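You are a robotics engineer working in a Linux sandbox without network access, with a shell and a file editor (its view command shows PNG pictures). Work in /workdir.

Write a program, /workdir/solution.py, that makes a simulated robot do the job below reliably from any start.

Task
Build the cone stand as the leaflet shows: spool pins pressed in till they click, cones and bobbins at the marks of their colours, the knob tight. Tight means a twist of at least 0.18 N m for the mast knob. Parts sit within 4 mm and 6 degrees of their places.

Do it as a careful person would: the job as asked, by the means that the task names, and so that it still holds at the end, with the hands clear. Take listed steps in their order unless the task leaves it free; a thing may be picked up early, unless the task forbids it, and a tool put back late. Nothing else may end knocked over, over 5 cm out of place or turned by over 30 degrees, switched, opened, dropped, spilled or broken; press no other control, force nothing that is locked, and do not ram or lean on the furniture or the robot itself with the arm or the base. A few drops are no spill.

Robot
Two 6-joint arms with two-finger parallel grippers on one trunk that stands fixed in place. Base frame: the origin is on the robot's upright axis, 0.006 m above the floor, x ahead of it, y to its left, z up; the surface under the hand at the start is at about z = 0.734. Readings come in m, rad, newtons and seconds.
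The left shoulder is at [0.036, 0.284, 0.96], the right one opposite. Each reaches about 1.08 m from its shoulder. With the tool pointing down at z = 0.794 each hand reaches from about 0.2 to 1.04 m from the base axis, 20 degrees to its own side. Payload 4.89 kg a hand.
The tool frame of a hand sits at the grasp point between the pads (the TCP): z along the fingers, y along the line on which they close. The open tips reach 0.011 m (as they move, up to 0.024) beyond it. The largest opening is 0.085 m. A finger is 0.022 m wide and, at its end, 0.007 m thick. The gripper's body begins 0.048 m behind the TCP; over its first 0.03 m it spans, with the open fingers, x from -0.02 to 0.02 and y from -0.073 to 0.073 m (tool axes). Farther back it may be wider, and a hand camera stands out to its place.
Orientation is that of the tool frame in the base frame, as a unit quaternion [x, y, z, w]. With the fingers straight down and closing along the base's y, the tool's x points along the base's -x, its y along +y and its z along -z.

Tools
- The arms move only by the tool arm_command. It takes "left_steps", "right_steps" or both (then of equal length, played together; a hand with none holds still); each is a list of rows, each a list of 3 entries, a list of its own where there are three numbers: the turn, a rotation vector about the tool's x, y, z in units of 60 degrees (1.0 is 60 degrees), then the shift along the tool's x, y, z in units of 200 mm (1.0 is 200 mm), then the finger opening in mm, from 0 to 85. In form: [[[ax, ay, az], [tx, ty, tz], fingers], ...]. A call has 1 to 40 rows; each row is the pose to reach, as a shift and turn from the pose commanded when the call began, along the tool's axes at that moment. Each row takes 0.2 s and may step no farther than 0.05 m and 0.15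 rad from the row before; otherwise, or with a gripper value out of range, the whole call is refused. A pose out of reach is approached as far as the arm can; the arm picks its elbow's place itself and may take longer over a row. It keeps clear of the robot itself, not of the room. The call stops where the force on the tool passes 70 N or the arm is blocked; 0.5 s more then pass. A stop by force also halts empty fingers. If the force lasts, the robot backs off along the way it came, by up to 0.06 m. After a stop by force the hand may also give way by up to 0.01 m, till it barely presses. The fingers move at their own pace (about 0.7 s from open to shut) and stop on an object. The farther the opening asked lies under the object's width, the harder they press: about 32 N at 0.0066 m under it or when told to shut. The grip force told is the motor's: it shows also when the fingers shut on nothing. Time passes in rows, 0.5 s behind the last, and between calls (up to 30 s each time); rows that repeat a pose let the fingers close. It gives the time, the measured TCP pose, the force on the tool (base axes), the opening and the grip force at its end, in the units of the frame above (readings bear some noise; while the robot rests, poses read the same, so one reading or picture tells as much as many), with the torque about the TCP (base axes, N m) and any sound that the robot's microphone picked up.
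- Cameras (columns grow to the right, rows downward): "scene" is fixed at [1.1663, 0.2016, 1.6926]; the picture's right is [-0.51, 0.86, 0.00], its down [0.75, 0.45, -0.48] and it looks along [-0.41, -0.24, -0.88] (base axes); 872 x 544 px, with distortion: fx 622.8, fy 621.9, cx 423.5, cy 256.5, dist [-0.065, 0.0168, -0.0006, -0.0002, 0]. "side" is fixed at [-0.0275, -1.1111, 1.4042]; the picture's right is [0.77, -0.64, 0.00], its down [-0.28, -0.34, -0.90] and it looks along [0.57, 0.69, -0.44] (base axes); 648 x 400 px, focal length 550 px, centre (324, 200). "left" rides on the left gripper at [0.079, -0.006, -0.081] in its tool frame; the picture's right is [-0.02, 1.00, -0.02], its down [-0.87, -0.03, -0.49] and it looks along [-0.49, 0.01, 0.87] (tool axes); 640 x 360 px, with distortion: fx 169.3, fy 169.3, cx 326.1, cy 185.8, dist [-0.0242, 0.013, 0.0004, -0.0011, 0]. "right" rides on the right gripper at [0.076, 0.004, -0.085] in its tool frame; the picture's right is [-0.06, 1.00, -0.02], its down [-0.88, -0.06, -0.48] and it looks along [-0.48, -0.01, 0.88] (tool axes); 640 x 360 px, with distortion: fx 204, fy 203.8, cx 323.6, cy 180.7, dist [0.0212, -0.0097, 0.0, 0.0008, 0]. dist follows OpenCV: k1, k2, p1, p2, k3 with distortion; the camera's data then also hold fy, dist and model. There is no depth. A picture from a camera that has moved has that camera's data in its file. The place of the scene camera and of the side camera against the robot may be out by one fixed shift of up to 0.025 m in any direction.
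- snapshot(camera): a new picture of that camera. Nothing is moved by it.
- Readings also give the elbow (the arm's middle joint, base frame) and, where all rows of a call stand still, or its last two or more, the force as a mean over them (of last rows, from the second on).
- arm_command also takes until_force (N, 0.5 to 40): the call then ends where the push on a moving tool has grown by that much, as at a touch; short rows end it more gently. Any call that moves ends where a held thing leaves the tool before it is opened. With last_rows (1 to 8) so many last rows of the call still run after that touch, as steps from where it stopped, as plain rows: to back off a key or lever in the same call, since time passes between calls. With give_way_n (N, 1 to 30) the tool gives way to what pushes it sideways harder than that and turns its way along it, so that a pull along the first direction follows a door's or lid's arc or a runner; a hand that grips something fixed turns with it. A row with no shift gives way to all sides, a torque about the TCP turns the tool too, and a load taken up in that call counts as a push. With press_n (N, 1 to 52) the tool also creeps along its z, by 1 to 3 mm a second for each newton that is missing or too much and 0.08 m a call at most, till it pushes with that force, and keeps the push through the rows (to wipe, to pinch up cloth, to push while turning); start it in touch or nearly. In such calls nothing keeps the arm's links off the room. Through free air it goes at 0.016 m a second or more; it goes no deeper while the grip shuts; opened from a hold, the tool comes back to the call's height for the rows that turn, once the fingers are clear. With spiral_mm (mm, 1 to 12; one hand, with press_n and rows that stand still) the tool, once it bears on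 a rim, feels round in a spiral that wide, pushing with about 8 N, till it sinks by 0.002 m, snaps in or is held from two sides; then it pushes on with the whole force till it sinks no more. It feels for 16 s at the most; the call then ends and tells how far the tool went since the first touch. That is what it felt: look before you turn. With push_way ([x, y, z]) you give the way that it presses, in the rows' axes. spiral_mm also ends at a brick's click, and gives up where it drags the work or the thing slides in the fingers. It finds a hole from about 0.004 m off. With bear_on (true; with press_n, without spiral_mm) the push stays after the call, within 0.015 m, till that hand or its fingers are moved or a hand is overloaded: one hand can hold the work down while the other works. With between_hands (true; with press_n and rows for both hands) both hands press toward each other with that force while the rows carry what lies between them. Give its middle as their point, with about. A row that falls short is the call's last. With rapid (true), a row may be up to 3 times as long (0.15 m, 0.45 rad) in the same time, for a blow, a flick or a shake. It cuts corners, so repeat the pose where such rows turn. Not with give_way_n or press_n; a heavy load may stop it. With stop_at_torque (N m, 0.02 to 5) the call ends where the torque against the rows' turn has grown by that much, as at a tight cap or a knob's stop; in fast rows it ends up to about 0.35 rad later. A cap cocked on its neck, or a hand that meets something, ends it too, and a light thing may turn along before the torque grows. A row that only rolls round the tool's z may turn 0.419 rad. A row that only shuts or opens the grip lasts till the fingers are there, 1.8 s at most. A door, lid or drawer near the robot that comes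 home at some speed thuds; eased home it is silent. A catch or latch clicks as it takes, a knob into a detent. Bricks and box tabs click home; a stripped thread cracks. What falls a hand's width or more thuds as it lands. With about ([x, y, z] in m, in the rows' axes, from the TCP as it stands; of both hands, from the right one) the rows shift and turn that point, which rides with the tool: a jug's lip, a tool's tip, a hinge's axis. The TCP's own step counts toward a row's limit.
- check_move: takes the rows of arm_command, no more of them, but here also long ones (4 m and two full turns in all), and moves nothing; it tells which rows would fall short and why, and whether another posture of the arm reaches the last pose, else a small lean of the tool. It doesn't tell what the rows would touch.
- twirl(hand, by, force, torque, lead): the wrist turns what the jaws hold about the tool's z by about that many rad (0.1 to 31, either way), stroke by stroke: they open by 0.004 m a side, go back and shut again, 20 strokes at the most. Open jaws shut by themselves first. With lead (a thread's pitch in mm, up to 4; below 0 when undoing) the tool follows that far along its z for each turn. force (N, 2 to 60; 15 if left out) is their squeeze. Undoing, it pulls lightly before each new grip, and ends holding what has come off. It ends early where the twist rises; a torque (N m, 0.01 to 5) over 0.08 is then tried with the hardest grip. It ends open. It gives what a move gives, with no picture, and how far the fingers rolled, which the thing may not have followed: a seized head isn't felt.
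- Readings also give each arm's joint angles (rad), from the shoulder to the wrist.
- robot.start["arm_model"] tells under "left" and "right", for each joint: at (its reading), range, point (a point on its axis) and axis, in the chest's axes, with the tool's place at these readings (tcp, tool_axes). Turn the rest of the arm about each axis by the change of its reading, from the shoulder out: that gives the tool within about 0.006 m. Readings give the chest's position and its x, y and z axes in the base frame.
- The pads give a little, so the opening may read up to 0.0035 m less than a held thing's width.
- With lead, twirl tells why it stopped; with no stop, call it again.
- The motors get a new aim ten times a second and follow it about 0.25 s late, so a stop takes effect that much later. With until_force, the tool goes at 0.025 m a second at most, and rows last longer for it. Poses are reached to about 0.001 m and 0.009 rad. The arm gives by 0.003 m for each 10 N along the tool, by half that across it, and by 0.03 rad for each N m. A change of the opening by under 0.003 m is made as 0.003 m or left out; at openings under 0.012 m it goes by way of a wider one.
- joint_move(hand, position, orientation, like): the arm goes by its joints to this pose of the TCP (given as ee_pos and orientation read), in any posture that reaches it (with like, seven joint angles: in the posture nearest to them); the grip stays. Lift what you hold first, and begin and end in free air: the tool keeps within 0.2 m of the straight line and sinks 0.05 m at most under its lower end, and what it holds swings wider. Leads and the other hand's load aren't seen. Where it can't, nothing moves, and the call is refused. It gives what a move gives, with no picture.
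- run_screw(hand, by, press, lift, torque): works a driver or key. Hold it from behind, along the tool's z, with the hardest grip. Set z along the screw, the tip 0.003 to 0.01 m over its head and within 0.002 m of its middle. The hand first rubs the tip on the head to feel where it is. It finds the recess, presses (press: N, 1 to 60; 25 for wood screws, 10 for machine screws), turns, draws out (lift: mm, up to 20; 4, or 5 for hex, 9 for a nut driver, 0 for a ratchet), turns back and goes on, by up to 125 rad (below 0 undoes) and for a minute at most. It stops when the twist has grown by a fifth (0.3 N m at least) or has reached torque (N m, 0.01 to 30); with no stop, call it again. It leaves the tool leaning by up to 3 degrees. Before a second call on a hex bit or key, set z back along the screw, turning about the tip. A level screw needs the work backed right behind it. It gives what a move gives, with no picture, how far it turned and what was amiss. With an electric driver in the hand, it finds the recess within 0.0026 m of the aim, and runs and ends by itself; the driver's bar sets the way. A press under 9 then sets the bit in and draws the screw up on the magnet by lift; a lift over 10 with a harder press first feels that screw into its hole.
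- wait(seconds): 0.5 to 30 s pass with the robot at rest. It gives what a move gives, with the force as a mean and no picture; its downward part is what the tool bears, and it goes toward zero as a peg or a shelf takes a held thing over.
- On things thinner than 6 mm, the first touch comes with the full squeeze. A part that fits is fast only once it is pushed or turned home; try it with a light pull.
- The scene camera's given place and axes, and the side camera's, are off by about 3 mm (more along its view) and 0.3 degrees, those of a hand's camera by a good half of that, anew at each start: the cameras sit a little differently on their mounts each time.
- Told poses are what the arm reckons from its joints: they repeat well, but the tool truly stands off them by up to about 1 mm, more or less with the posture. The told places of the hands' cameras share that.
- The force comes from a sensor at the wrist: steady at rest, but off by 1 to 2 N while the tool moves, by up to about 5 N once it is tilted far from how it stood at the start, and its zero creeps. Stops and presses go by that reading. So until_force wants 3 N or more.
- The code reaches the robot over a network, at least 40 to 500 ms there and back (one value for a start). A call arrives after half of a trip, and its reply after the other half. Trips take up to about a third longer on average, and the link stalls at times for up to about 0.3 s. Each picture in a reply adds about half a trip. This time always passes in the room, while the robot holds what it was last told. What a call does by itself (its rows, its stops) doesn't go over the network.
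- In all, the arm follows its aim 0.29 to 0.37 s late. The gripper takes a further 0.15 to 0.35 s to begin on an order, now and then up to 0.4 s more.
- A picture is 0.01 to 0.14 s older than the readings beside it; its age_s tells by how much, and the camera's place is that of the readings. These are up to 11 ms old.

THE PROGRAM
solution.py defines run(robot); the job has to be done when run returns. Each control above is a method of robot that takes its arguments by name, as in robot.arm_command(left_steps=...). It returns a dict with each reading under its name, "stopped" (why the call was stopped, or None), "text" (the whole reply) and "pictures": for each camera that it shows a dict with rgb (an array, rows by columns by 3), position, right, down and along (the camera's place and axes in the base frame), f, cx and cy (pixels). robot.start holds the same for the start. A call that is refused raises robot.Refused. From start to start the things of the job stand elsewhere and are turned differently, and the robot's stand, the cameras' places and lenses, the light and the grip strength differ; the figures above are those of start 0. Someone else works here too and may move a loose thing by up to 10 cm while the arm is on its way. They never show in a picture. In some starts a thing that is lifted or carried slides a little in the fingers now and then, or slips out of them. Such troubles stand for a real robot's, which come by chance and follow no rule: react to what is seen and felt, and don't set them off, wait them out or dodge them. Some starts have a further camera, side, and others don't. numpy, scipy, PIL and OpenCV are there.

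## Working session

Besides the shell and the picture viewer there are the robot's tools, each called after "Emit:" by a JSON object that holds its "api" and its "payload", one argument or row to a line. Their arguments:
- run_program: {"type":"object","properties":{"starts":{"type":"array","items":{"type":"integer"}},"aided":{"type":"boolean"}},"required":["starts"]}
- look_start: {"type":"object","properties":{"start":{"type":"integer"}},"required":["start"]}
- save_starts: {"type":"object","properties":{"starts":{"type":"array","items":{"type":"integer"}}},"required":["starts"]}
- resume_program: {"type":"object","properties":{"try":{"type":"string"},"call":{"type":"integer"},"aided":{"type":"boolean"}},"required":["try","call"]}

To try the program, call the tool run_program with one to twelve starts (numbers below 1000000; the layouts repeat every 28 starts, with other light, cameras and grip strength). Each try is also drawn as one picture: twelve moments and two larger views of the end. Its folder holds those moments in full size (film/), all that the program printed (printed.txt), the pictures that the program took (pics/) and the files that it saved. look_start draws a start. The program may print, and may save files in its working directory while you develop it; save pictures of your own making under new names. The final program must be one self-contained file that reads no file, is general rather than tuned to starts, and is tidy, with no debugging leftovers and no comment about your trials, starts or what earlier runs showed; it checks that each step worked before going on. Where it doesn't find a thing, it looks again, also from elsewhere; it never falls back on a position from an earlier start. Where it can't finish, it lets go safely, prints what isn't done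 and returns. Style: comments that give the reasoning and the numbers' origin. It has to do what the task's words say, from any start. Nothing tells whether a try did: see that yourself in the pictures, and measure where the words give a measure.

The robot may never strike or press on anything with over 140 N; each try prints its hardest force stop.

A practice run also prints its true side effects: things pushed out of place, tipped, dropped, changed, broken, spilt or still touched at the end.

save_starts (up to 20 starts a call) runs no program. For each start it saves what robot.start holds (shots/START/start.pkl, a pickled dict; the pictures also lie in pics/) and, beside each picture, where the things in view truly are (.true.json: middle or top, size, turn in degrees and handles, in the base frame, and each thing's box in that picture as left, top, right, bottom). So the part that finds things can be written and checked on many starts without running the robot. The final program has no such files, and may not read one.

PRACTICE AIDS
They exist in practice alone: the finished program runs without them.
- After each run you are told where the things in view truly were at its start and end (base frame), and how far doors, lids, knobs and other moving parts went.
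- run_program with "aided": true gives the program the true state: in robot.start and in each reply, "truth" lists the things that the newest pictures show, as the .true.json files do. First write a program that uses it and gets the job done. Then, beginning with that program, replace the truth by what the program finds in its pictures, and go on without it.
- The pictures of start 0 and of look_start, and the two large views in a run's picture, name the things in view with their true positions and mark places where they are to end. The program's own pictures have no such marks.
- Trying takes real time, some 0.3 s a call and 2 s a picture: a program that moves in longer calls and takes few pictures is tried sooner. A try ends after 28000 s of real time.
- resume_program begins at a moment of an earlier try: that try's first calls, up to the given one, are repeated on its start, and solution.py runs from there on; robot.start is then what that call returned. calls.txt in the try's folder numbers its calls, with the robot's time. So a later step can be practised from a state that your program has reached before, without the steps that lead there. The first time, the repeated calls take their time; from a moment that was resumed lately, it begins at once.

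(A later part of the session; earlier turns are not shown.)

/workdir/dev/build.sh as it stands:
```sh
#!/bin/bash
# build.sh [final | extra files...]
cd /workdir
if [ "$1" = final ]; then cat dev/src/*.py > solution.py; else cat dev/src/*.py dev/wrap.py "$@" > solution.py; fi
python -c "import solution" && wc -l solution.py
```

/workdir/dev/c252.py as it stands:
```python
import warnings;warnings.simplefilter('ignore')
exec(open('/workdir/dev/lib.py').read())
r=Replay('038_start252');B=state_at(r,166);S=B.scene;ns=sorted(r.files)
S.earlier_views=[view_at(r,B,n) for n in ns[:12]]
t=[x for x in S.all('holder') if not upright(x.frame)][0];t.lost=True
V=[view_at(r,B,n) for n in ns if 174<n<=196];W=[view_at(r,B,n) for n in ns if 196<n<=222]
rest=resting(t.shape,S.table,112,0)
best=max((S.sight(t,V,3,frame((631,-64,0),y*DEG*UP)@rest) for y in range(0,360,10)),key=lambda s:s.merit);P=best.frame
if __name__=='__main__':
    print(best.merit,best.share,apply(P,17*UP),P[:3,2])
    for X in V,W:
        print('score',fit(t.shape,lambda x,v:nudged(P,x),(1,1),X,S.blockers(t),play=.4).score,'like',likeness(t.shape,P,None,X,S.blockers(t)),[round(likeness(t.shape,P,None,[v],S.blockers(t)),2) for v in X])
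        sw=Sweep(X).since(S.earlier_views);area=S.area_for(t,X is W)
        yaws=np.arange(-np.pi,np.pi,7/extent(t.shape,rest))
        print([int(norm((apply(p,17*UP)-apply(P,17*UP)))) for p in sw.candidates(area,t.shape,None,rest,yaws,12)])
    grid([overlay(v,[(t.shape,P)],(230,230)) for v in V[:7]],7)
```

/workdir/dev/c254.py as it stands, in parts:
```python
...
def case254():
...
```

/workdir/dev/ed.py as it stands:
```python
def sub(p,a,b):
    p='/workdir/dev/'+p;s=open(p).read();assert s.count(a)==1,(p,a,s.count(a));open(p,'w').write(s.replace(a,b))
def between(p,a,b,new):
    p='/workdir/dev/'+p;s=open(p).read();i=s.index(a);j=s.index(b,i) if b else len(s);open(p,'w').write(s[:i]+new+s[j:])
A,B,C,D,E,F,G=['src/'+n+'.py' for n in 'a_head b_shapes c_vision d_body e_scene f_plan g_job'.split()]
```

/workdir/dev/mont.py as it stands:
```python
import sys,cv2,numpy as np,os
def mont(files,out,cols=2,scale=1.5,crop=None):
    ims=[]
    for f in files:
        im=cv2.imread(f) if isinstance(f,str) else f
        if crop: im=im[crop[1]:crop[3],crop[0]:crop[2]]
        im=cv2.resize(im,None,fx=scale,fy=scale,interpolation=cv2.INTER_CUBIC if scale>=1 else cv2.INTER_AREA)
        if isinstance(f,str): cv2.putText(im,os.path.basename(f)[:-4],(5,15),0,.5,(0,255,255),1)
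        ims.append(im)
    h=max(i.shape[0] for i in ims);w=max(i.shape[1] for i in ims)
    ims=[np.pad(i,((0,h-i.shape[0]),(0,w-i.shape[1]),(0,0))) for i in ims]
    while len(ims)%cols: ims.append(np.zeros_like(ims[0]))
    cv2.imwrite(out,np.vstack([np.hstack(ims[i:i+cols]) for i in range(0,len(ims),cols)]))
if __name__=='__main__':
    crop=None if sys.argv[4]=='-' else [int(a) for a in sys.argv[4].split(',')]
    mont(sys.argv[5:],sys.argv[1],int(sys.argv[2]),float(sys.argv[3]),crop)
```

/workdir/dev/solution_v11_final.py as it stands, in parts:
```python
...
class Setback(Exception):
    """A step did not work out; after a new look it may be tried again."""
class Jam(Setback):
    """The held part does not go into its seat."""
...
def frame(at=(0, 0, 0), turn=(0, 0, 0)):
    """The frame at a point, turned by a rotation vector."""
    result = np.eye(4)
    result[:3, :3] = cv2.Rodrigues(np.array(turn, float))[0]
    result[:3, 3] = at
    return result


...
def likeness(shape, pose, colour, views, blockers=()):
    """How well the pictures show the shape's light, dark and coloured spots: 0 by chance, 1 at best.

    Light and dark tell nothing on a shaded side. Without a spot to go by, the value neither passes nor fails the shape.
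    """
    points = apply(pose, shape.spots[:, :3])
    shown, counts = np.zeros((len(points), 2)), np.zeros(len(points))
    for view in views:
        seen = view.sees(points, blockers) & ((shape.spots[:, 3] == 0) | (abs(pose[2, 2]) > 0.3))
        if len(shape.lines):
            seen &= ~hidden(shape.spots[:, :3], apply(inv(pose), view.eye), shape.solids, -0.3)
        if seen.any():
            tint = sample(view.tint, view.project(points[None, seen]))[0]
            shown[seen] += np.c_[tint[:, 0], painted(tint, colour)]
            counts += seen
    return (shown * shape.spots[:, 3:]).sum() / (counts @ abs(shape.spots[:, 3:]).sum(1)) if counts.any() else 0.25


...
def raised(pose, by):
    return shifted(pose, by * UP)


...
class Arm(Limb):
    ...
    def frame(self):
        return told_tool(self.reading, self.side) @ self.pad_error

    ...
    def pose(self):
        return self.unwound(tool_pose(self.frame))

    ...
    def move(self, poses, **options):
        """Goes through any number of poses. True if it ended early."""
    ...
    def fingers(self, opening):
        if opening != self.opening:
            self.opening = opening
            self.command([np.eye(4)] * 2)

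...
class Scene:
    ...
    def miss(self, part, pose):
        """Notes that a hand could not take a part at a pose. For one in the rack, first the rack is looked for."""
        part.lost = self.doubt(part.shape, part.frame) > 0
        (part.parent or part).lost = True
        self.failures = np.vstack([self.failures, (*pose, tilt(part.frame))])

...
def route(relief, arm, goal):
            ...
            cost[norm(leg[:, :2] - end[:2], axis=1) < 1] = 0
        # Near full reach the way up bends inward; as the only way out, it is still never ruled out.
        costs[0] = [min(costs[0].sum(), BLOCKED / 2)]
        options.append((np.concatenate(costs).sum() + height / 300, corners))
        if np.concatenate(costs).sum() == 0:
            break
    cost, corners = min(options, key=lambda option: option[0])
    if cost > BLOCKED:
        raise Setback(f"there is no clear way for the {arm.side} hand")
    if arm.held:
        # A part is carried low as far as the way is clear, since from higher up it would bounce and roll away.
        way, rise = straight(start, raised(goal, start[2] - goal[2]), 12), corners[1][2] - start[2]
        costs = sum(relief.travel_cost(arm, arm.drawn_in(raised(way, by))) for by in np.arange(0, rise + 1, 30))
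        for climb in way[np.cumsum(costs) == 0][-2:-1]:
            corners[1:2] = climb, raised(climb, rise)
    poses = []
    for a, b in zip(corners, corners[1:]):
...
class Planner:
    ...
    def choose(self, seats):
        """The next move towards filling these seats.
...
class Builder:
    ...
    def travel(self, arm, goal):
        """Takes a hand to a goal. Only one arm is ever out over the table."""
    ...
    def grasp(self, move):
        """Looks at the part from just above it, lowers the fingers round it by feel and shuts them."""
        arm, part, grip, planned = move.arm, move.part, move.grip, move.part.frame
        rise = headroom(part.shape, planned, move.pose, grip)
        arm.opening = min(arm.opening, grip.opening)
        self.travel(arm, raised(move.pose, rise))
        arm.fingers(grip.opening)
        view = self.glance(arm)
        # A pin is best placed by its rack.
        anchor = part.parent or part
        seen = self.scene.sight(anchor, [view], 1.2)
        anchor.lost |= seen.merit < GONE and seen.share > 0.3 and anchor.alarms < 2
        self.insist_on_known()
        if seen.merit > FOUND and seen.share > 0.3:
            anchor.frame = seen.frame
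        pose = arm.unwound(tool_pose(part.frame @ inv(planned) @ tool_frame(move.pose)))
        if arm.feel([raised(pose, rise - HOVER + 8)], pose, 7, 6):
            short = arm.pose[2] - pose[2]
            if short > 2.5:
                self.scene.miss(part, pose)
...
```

```bash
cd /workdir && python - <<'E'
exec(open('dev/ed.py').read())
sub(C,"(abs(pose[2, 2]) > 0.3))","(abs(pose[2, 2]) > 0.5))")
E
(time timeout 560 python dev/fallen.py holder 2>&1 | tee /tmp/hold_after.txt); sed -n 30,200p dev/lib.py | grep -n "def drop_scene" -A14
```

```text
6 holder t0 W0 : 0.94-0.00 e0.4 t0 | 0.48-0.00 e12.6 t137 | cpu 18
14 holder t26 W0 : 1.01-0.00 e0.6 t26 |  | cpu 12
15 holder t112 W0 : 0.90-0.00 e0.6 t112 | 0.49-0.00 e147.4 t180 | cpu 15
24 holder t0 W0 : 0.89-0.00 e1.0 t0 | 0.56-0.00 e12.6 t135 | cpu 16
25 holder t5 W0 : 0.77-0.00 e2.8 t0 | 0.47-0.00 e298.5 t119 | cpu 17
33 holder t0 W0 : 1.02-0.00 e0.6 t0 | 0.52-0.00 e131.5 t9 | cpu 17
34 holder t112 W0 : 0.83-0.00 e1.0 t112 | 0.46-0.00 e8.8 t22 | cpu 15
42 holder t0 W0 : 0.92-0.00 e0.6 t0 | 0.54-0.00 e12.9 t136 | cpu 20
47 holder t22 W0 : 0.94-0.00 e0.6 t22 | 0.58-0.00 e20.2 t159 | cpu 19
54 holder t0 W0 : 0.88-0.00 e1.1 t0 | 0.50-0.00 e17.6 t139 | cpu 15
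55 holder t0 W0 : 0.91-0.00 e0.7 t0 | 0.56-0.00 e12.8 t136 | cpu 19
59 holder t31 W0 : 0.91-0.00 e0.6 t32 | 0.50-0.00 e16.3 t112 | cpu 15
60 holder t5 W0 : 0.94-0.00 e1.2 t6 | 0.93-0.00 e42.9 t0 | cpu 17
68:def drop_scene(c):
69-    """Builder as it was right after the slip."""
70-    r=Replay(c['run']);B=state_at(r,c['state']);S=B.scene;kw,o=r.rec[c['n']-1][2:];sd='left' if 'left_steps' in kw else 'right'
71-    g=[x[3] for x in r.rec[c['state']:c['n']] if x[1]!='snapshot' and x[3][sd+'_grasp_force']>10][0]
72-    part=min([t for t in S.loose() if str(t)==c['name']],key=lambda t:norm(t.middle[:2]-1e3*np.array(g[sd+'_ee_pos'][:2])))
73-    part.former=part.frame
74-    part.attach(None,told_tool(o,sd)@inv(told_tool(g,sd))@part.frame);part.airborne=part.lost=True
75-    S.earlier_views=[view_at(r,B,n) for n in sorted(r.files)[:12]]
76-    return r,B,part
77-import json
78-class PicBot:
79-    """Stands in for the robot of a try that has only its pictures: moves are ideal, pictures come in order."""
80-    class Refused(Exception): pass
81-    def __init__(s,run):
82-        s.d='/workdir/runs/'+run;s.start=pickle.load(open('/workdir/shots/%s/start.pkl'%run.split('start')[1],'rb'));s.now={k:v for k,v in s.start.items() if k!='pictures'};s.now['stopped']=None
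real	1m57.466s
user	3m37.061s
sys	0m1.656s
```

```bash
cd /workdir && (timeout 570 python dev/fallen.py pin 2>&1 > /tmp/pin_after.txt); cat /tmp/pin_after.txt; grep -n "tone=" dev/src/b_shapes.py
```

```text
1 pin t0 W7 : 0.73-0.00 e2.9 t0 | 0.67-0.00 e15.5 t0 | cpu 24
2 pin t0 W7 : 0.79-0.00 e2.3 t0 | 0.72-0.00 e24.2 t0 | cpu 30
3 pin tNone W7 : 0.73-0.00 e-1.0 t0 | 0.70-0.00 e-1.0 t90 | cpu 26
12 pin tNone W7 LOST: 0.62-0.26 e-1.0 t90 | 0.79-0.43 e-1.0 t90 | cpu 21
18 pin t90 W7 : 0.63-0.00 e1.4 t90 | 0.59-0.00 e12.2 t106 | cpu 24
19 pin tNone W7 : 0.68-0.00 e-1.0 t90 | 0.65-0.00 e-1.0 t90 | cpu 26
22 pin tNone W7 : 0.65-0.00 e-1.0 t90 | 0.57-0.00 e-1.0 t90 | cpu 17
29 pin t106 W7 : 0.66-0.00 e1.4 t75 | 0.71-0.34 e150.4 t105 | cpu 13
30 pin t0 W7 : 0.90-0.00 e0.8 t0 | 0.65-0.00 e119.0 t105 | cpu 19
31 pin tNone W7 : 0.78-0.00 e-1.0 t90 | 0.69-0.00 e-1.0 t90 | cpu 19
39 pin t0 W7 : 0.66-0.00 e1.4 t0 | 0.59-0.00 e12.6 t0 | cpu 21
40 pin t90 W7 : 0.78-0.00 e40.3 t75 | 0.76-0.00 e1.9 t90 | cpu 24
41 pin t177 W0 : 0.79-0.00 e50.1 t105 | 0.68-0.00 e62.3 t90 | cpu 11
46 pin t69 W7 : 0.74-0.00 e1.5 t112 | 0.62-0.00 e17.1 t90 | cpu 18
50 pin t105 W7 : 0.59-0.00 e0.5 t105 | 0.52-0.00 e13.3 t90 | cpu 18
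51 pin t103 W7 : 0.63-0.01 e1.9 t105 | 0.60-0.00 e19.2 t90 | cpu 22
52 pin tNone W7 : 0.60-0.00 e-1.0 t90 | 0.60-0.00 e-1.0 t105 | cpu 27
58 pin t1 W7 : 0.70-0.00 e0.3 t0 | 0.69-0.00 e25.9 t0 | cpu 25
61 pin t179 W0 : 0.73-0.00 e116.1 t74 | 0.66-0.00 e0.5 t0 | cpu 18
65 pin t90 W7 : 0.78-0.01 e1.1 t90 | 0.59-0.01 e13.6 t90 | cpu 25
66 pin t90 W7 : 0.69-0.00 e5.1 t90 | 0.64-0.00 e12.9 t106 | cpu 25
67 pin t90 W7 : 0.77-0.00 e1.1 t89 | 0.66-0.00 e215.7 t90 | cpu 30
83:    def mark(self, *points, tone=0.0, paint=0.0):
152:        bar.mark(circle(3.5, 13, (x, 0), 6), tone=1).mark((x - 12, 0, 12), (x + 12, 0, 12), tone=-1)
171:        holder.ring(4.4, z).mark(circle(9, z), tone=1).mark(circle(1.5, z, count=6), tone=-1)
211:    leaflet.mark(face(range(-160, -39, 20), (20, 66)), face(range(70, 131, 10), [28]), tone=-1)
212:    return leaflet.mark(face((-190, -10, 30, 165, 190), (20, 28, 66)), tone=1)
```

```bash
cd /workdir && timeout 400 python dev/fallen.py bar 2>&1; timeout 170 python dev/c252.py
```

```text
8 bar t90 W7 : 0.59-0.00 e1.8 t178 | 0.50-0.03 e258.3 t178 | cpu 113
38 bar t0 W7 : 0.91-0.00 e1.0 t2 | 0.67-0.00 e79.1 t1 | cpu 159
53 bar t175 W7 : 0.74-0.00 e1.5 t176 | 0.59-0.00 e15.5 t176 | cpu 134
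62 bar t104 W7 : 0.61-0.00 e3.3 t174 | 0.48-0.00 e55.6 t177 | cpu 118
69 bar t173 W7 : 0.75-0.00 e1.3 t176 | 0.64-0.00 e20.8 t175 | cpu 96
0.5662375610550522 9.73076923076923 [631.3  -64.82 752.6 ] [-0.91  0.17 -0.37]
score 0.46631558540799856 like 0.25 [0.25, 0.25, 0.25, 0.25, 0.25, 0.25, 0.25, 0.25, 0.25, 0.25]
[2, 197, 200, 162, 159, 192, 212, 197, 180, 153, 187, 156]
score 0.4783272866283377 like 0.25 [0.25, 0.25, 0.25, 0.25, 0.25, 0.25, 0.25, 0.25, 0.25, 0.25, 0.25, 0.25]
[2, 408, 850, 562, 446, 678, 658, 867, 874, 558, 581, 407]
```

```bash
cd /workdir && grep -h "SETBACK\|SLANT\|MOVE\|LAY" runs/038_start2{40,41,56}/log.txt | cut -c1-170 | grep -B2 -A3 "no clear way\|refus" | head -70; cat dev/src/d_body.py | sed -n 60,275p
```

```text
[173 471s] LAY
[173 471s] MOVE left holder cost 2.2 yaw -165 lean -64 grip [-15.  -0.  39.] -> None [640. 175. 764.] cpu 217
[177 497s] SETBACK a move was refused: row 1 steps farther than a row can; nothing moved
[177 497s] MOVE right holder cost 0.0 yaw 15 lean 0 grip [ 0.  0. 32.] -> pin [ 813. -132.  768.] cpu 220
[191 534s] MOVE right holder cost 0.0 yaw -0 lean 0 grip [ 0.  0. 32.] -> pin [ 825. -209.  768.] cpu 224
[202 562s] MOVE right holder cost 0.0 yaw -15 lean 0 grip [ 0.  0. 32.] -> pin [801. -55. 768.] cpu 226
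def pad_edges(opening):
    """What the hand's camera shows of the pads: 22 x 37.5 mm, 1.2 mm of dark rubber on a light plate."""
    pads, tip = Shape(spacing=1), tip_length(opening)
    for side in (-1, 1):
        face, seam, back = side * (opening / 2 + np.array([0, 1.25, 6.45]))
        pads.line((-11, face, tip - 30), (-11, face, tip - 6)).line((-6, face, tip), (6, face, tip))
        pads.line((11, seam, tip - 36), (11, seam, tip - 6)).line((11, back, tip - 36), (11, back, tip - 14))
        pads.line((11, seam, tip - 37.5), (11, back, tip - 37.5))
    return pads


def skin(solids, spacing):
    """Points all over the solids' surfaces, about that far apart."""
    result = []
    for solid in solids:
        points = []
        for triangle in solid.corners[ConvexHull(solid.corners).simplices]:
            count = int(2 * norm(np.ptp(triangle, axis=0)) / spacing) + 1
            i, j = np.triu_indices(count + 1)
            points.append(np.c_[i, j - i, count - j] @ triangle / count)
        points = np.vstack(points)
        result += [points[np.unique(np.round(points / spacing), axis=0, return_index=True)[1]], solid.corners]
    return np.vstack(result)


class Limb:
    """An arm's measures, from the start's arm model: what it reaches and what room it takes."""

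    # The links' housings lie within this distance of the lines between the joints.
    GIRTH = 52

    def __init__(self, start, side):
        model = start["arm_model"][side]
        joints, axes = 1000 * np.array(model["point"]), np.array(model["axis"])
        self.side = side
        self.shoulder = 1000 * np.array(start["chest position"]) + joints[0]
        self.upper = norm(np.cross(joints[3] - joints[1], axes[1]))
        self.fore = norm(joints[4] - joints[3])
        self.offset = (joints[5] - joints[0]) @ axes[1]
        self.wrist = abs((joints[6] - joints[5]) @ axes[5])
        self.tool = abs((1000 * np.array(model["tcp"]) - joints[5]) @ axes[6])
        self.roll_limit = model["range"][6][1]
        self.mount = inv(told_tool(start, side)) @ told_camera(start["pictures"][side])
        housing = apply(self.mount, np.vstack([oblong(15, 15, 0), oblong(15, 15, -26)]))
        bracket = np.vstack([housing[4:], oblong(5, 15, -115, (35, 0)), oblong(5, 15, -142, (35, 0))])
        plug = np.vstack([oblong(14, 20, z, (-44, 0)) for z in (-130, -85)])
        self.fittings = skin([Solid(housing), Solid(bracket), Solid(plug)], 9)

    @lru_cache(maxsize=None)
    def hand_points(self, opening, shut_to):
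        """Points on the pads, as long as they get while shutting, and points on the rest of the hand."""
        solids = finger_solids(opening, tip_length(shut_to))
        return skin(solids[:2], 5), np.vstack([skin(solids[2:], 9), self.fittings])

    def posture(self, poses):
        """For each pose: the reach to spare in mm, the last joint's angle, and the joints from the hand up."""
        axes = tool_axes(poses)
        hand = poses[:, :3] - self.tool * axes[..., 2]
        out = hand - self.shoulder
        swing = np.arctan2(out[:, 1], out[:, 0]) - np.arcsin(np.clip(self.offset / norm(out[:, :2], axis=1), -1, 1))
        across = np.c_[-np.sin(swing), np.cos(swing), 0 * swing]
        ahead = unit(np.cross(axes[..., 2], across))
        wrist = hand - self.wrist * ahead
        span = wrist - self.offset * across - self.shoulder
        length = norm(span, axis=1, keepdims=True)
        along = (length ** 2 + self.upper ** 2 - self.fore ** 2) / (2 * length)
        rise = np.sqrt(np.maximum(self.upper ** 2 - along ** 2, 0))
        elbow = self.shoulder + (along * span + rise * np.cross(span, across)) / length
        roll = np.arctan2((ahead * axes[..., 1]).sum(1), -(ahead * axes[..., 0]).sum(1))
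        joints = [hand + 90 * axes[..., 2], hand, wrist, self.shoulder + span, elbow]
        return self.upper + self.fore - length[:, 0], roll, joints

    def reaches(self, poses, spare=10):
        """Also rules out fingers that point along the elbow's axis, where the wrist locks, or back at the forearm."""
        left, roll, (fingers, hand, wrist, cuff, _) = self.posture(poses)
        sideways = (unit(fingers - hand) * unit(wrist - cuff)).sum(1)
        return (left > spare) & (abs(roll) < self.roll_limit - 0.06) & (abs(sideways) < 0.88) & (unit(wrist - hand)[:, 2] < 0.8)

    def bones(self, poses):
        """Points along the wrist's and the forearm's middle lines, which run on 20 mm past each joint."""
        joints = self.posture(poses)[2]
        return np.concatenate([np.linspace(start - 20 * unit(end - start), end + 20 * unit(end - start), count, axis=1)
                               for start, end, count in zip(joints, joints[1:], (5, 5, 6, 12))], 1)

    def unwound(self, poses):
        """The same poses with the yaw on the turn that the last joint can take."""
        out = poses[..., :3] - self.tool * tool_axes(poses)[..., 2] - self.shoulder
        swing = np.arctan2(out[..., 1], out[..., 0]) - self.offset / norm(out[..., :2], axis=-1)
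        poses = poses.copy()
        poses[..., 3] = swing + wrap(poses[..., 3] - swing)
        return poses

    def drawn_in(self, poses):
        """The same poses, pulled towards the shoulder where they are out of reach."""
        poses = poses.copy()
        for _ in range(4):
            short = np.maximum(7 - self.posture(poses)[0], 0)
            poses[:, :2] += short[:, None] * unit(self.shoulder[:2] - poses[:, :2])
        return poses


def told_tool(reply, side):
    return frame(1000 * np.array(reply[side + "_ee_pos"]), Rotation.from_quat(reply[side + "_orientation"]).as_rotvec())


def told_camera(picture):
    axes = np.array([picture["right"], picture["down"], picture["along"]]).T
    return frame(1000 * np.array(picture["position"]), Rotation.from_matrix(axes).as_rotvec())


def straight(start, end, stride=40.0):
    """Poses from start (left out) to end, within a row's limits of 50 mm and 0.15 rad."""
    count = int(max(norm(end[:3] - start[:3]) / stride, norm(end[3:] - start[3:]) / 0.13)) + 1
    return np.linspace(start, end, count + 1)[1:]


class Arm(Limb):
    """Moves one arm and takes its camera's pictures."""

    def __init__(self, robot, side):
        super().__init__(robot.start, side)
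        self.robot, self.reading = robot, robot.start
        self.opening = 85
        self.held = self.grip = None
        self.clicked = False
        # Where the pads and the camera truly are against their told frames; see Scene.calibrate.
        self.pad_error, self.camera_error = np.eye(4), np.eye(4)
        # At rest the hand is in front of its own shoulder, short of the table and of the other arm's way.
        self.rest = np.r_[self.shoulder + (360, 0, 80), 0, 0]

    @property
    def frame(self):
        return told_tool(self.reading, self.side) @ self.pad_error

    @property
    def pose(self):
        return self.unwound(tool_pose(self.frame))

    @property
    def width(self):
        return 1000 * self.reading[self.side + "_gripper_width"]

    def torque_about(self, point):
        """The torque on the hand about the upright through a point, in N m."""
        lever = (self.frame[:3, 3] - point) / 1000
        return self.reading[self.side + "_torque"][2] + np.cross(lever, self.reading[self.side + "_force"])[2]

    def steps_to(self, poses):
        """Poses as seen from the measured one, so that errors don't add up from call to call."""
        return [inv(self.frame) @ tool_frame(pose) for pose in poses]

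    def command(self, steps, **options):
        """Plays frames given in the tool's present one. True if the call ended early."""
        steps = [self.pad_error @ step @ inv(self.pad_error) for step in steps]
        rows = [[(Rotation.from_matrix(step[:3, :3]).as_rotvec() / (60 * DEG)).tolist(),
                 (step[:3, 3] / 200).tolist(), float(self.opening)] for step in steps]
        try:
            self.reading = self.robot.arm_command(**{self.side + "_steps": rows}, **options)
        except self.robot.Refused as refusal:
            raise Setback(f"a move was refused: {refusal}") from refusal
        stopped = self.reading["stopped"] or ""
        self.clicked |= "snap" in str(self.reading.get("heard"))
        emptied = "left the tool" in stopped
        if self.held and (emptied or self.width < 3):
            part, self.held = self.held, None
            part.attach(None)
            part.lost = True
            raise Setback(f"the {part} slipped out of the fingers")
        if stopped and not (options or emptied):
            raise Bump(f"the {self.side} arm was stopped: {stopped}")
        return bool(stopped)

    def move(self, poses, **options):
        """Goes through any number of poses. True if it ended early."""
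        # 22 rows keep a call's whole turn under half a revolution.
        for first in range(0, len(poses), 22):
            if self.command(self.steps_to(poses[first:first + 22]), **options):
                return True
        # Near full reach a quick call may end up to 10 mm short.
        short = norm(self.pose[:3] - poses[-1][:3]) > 2.5
        return short and self.command(self.steps_to([*straight(self.pose, poses[-1], 10), poses[-1]]), **options)

    def go(self, pose):
        self.move([*straight(self.pose, pose, 25), pose])

    def lift(self, by):
        self.go(self.drawn_in(raised(self.pose, by)[None])[0])

    def feel(self, stops, goal, force, pace):
        """Pauses at each of the stops, then nears a goal by pace mm a row. True if it met that much force.

        Plain calls land some 0.4 mm off at random; calls that watch the force don't, so they also serve for fine aim.
        """
        poses = [self.pose]
        for stop in stops:
            poses += [*straight(poses[-1], stop, 20), stop]
        return self.command(self.steps_to([*poses[1:], *straight(poses[-1], goal, pace)]), until_force=force)

    def press(self, height, force):
        """Pushes straight down to a height, with up to that force. The arm gives by some 0.7 mm a newton."""
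        self.feel([], raised(self.pose, height - self.pose[2] - 0.7 * force), force, 1.5)

    def fingers(self, opening):
        if opening != self.opening:
            self.opening = opening
            self.command([np.eye(4)] * 2)

    def look(self, wide=False):
        """A picture; for a wide one empty fingers open out of the way."""
        if wide and not self.held:
            self.fingers(85)
        picture = self.robot.snapshot(camera=self.side)["pictures"][self.side]
        hand = [solid.moved(self.frame) for solid in finger_solids(self.width)]
        return View(picture, told_camera(picture) @ self.camera_error, self.side, hand, self.frame)
```

```bash
cd /workdir && sed -n 1,45p dev/src/a_head.py; grep -l "no clear way" runs/*/printed.txt | head; for r in $(grep -l "no clear way" runs/03[0-9]*/log.txt); do echo $r; grep "SETBACK\|MOVE\|SLANT" $r | cut -c1-160 | grep -B3 -A1 -m2 "no clear way"; done
```

```text
"""Builds the cone stand in the leaflet's order.

Bobbins, spool pins, cone holders, cones, mast, guide bar, knob.

Every thing has a small model of convex solids and edges. The models are matched
to the hand cameras' pictures to find the things, to see how a part sits in the
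fingers and to check its seat, and they make the height map in which grips and
paths are planned. Lengths are in mm, angles in rad and forces in N; frames are
4 x 4 matrices.
"""
import contextlib
import copy
import itertools
from collections import namedtuple
from functools import cached_property, lru_cache

import cv2
import numpy as np
from numpy.linalg import inv, norm
from scipy import fft, ndimage
from scipy.optimize import linear_sum_assignment
from scipy.spatial import ConvexHull
from scipy.spatial.transform import Rotation

UP = np.array([0.0, 0.0, 1.0])
DEG = np.pi / 180


class Setback(Exception):
    """A step did not work out; after a new look it may be tried again."""


class Jam(Setback):
    """The held part does not go into its seat."""


class Bump(Setback):
    """The arm has met something on a way that was taken to be clear."""


# ---------------------------------------------------------------- frames

def frame(at=(0, 0, 0), turn=(0, 0, 0)):
    """The frame at a point, turned by a rotation vector."""
    result = np.eye(4)
runs/007_start28/printed.txt
runs/007_start33/printed.txt
runs/007_start39/printed.txt
runs/026_start227/printed.txt
runs/038_start252/printed.txt
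runs/038_start252/log.txt
[563 1562s] MOVE right holder cost 3.7 yaw 104 lean 30 grip [-7.  0. 38.] -> pin [ 804. -126.  763.] cpu 1306
[566 1598s] SETBACK the holder is not where it was
[618 1704s] MOVE left holder cost 2.5 yaw 175 lean -32 grip [-13.   0.  41.] -> pin [ 804. -126.  763.] cpu 1418
[619 1737s] SETBACK there is no clear way for the left hand
[619 1737s] MOVE left holder cost 2.5 yaw 175 lean -32 grip [-13.   0.  41.] -> pin [ 804. -126.  763.] cpu 1420
[619 1737s] SETBACK there is no clear way for the left hand
[619 1737s] MOVE left holder cost 2.5 yaw 175 lean -32 grip [-13.   0.  41.] -> pin [ 804. -126.  763.] cpu 1423
```

```bash
cd /workdir && python - <<'E'
exec(open('dev/ed.py').read())
sub(A,'"""The held part does not go into its seat."""','"""There is no way to the hand\'s goal, or for the held part into its seat."""')
sub(F,'raise Setback(f"there is no clear way','raise Jam(f"there is no clear way')
sub(G,'''        self.travel(arm, raised(move.pose, rise))
        arm.fingers(grip.opening)
        view''','''        try:
            self.travel(arm, raised(move.pose, rise))
        except Jam:
            self.scene.miss(part, move.pose)
            raise
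        arm.fingers(grip.opening)
        view''')
sub(C,'''    Light and dark tell nothing on a shaded side. Without a spot to go by, the value neither passes nor fails the shape.
''','''    Light and dark tell nothing on a face that is steeper than 60 degrees, such as a lying holder's, for it may be in
    the shade. Without a spot to go by, the value neither passes nor fails the shape.
''')
E
dev/build.sh final && rm -rf dev/src_v12 && cp -r dev/src dev/src_v12 && cp solution.py dev/solution_v12_final.py && diff dev/solution_v11_final.py solution.py | grep -c '^[<>]'; python -m pyflakes solution.py 2>&1 | head; awk 'length>132' solution.py | wc -l
cat > dev/c254b.py <<'E'
exec(open('/workdir/dev/c254.py').read().split("if __name__")[0])
B,S,t,seat=case254()
t0=time.process_time();m=B.planner.choose([seat]);print(m.cost,m.arm.side,m.pose,m.grip.width,m.grip.opening,m.seat.base,m.seat.frame()[:3,3],time.process_time()-t0)
E
timeout 500 python dev/c254b.py; cat dev/surveys2.py | head -30
```

```text
2343 solution.py
50
python3.13: No module named pyflakes
0
44.013748680860026 left [967.3   78.97 763.57   1.61  -0.84] 63.09768513436222 78 None [657.69  99.18 734.93] 14.712107697
import warnings;warnings.simplefilter('ignore')
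exec(open('/workdir/dev/lib.py').read())
G={};_sg=Scene.standing_guesses
def sg(s,t,*a): G[t]=list(_sg(s,t,*a));return G[t]
Scene.standing_guesses=sg
def views22(run):
    if os.path.exists(f'/workdir/runs/{run}/rec.pkl'):
        r=Replay(run);B=Builder(r);return B,[view_at(r,B,n) for n in sorted(r.files)[:22]]
    r=PicBot(run);B=Builder(r);return B,[r.view(B,n) for n in sorted(r.files)[:22]]
def truth(run):
    T=[]
    for f in glob.glob('/workdir/shots/%s/pics/*.true.json'%run.split('start')[1]): T+=json.load(open(f))['things']
    return T
def full(run):
    B,W=views22(run);V=W[:12];S=B.scene;f=f'/workdir/runs/{run}/foot.pkl'
    if not os.path.exists(f): S.find_foot(V);pickle.dump((S.scale,S.foot.frame),open(f,'wb'))
    S.scale,P=pickle.load(open(f,'rb'));S.table=P[2,3];S.foot=Thing('foot',None,shapes_of('foot',S.scale)[0]);S.foot.frame,S.foot.lost=P,False;S.things=[S.foot]
    S.take_stock(TALL_THINGS,V);S.calibrate(B.arms,W);S.take_stock(LOW_THINGS,V)
    return B,S,V
if __name__=='__main__':
  for run in all_surveys()[::-1][int(sys.argv[1])::2] if len(sys.argv[1])==1 else sys.argv[1:]:
    G.clear();rows=[];t0=time.time()
    try: B,S,V=full(run)
    except Exception as e: print(run,'ERR',repr(e),flush=True);continue
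    T=truth(run)
    for t in S.things[1:]:
        if t.lost: rows.append((str(t),0,0,0,0,None,-1));continue
        def same(g,o): return norm(apply(g.frame,g.shape.height/2*UP)[:2]-o.middle[:2])<12 and (t.kind!='rack' or abs(wrap(heading(g.frame)-heading(o.frame)))<1)
        best=max([g.merit for g in G[t] if same(g,t)],default=0)
        rival=max([g.merit for g in G[t] if not any(same(g,o) for o in S.known() if str(o)==str(t))],default=0)
```

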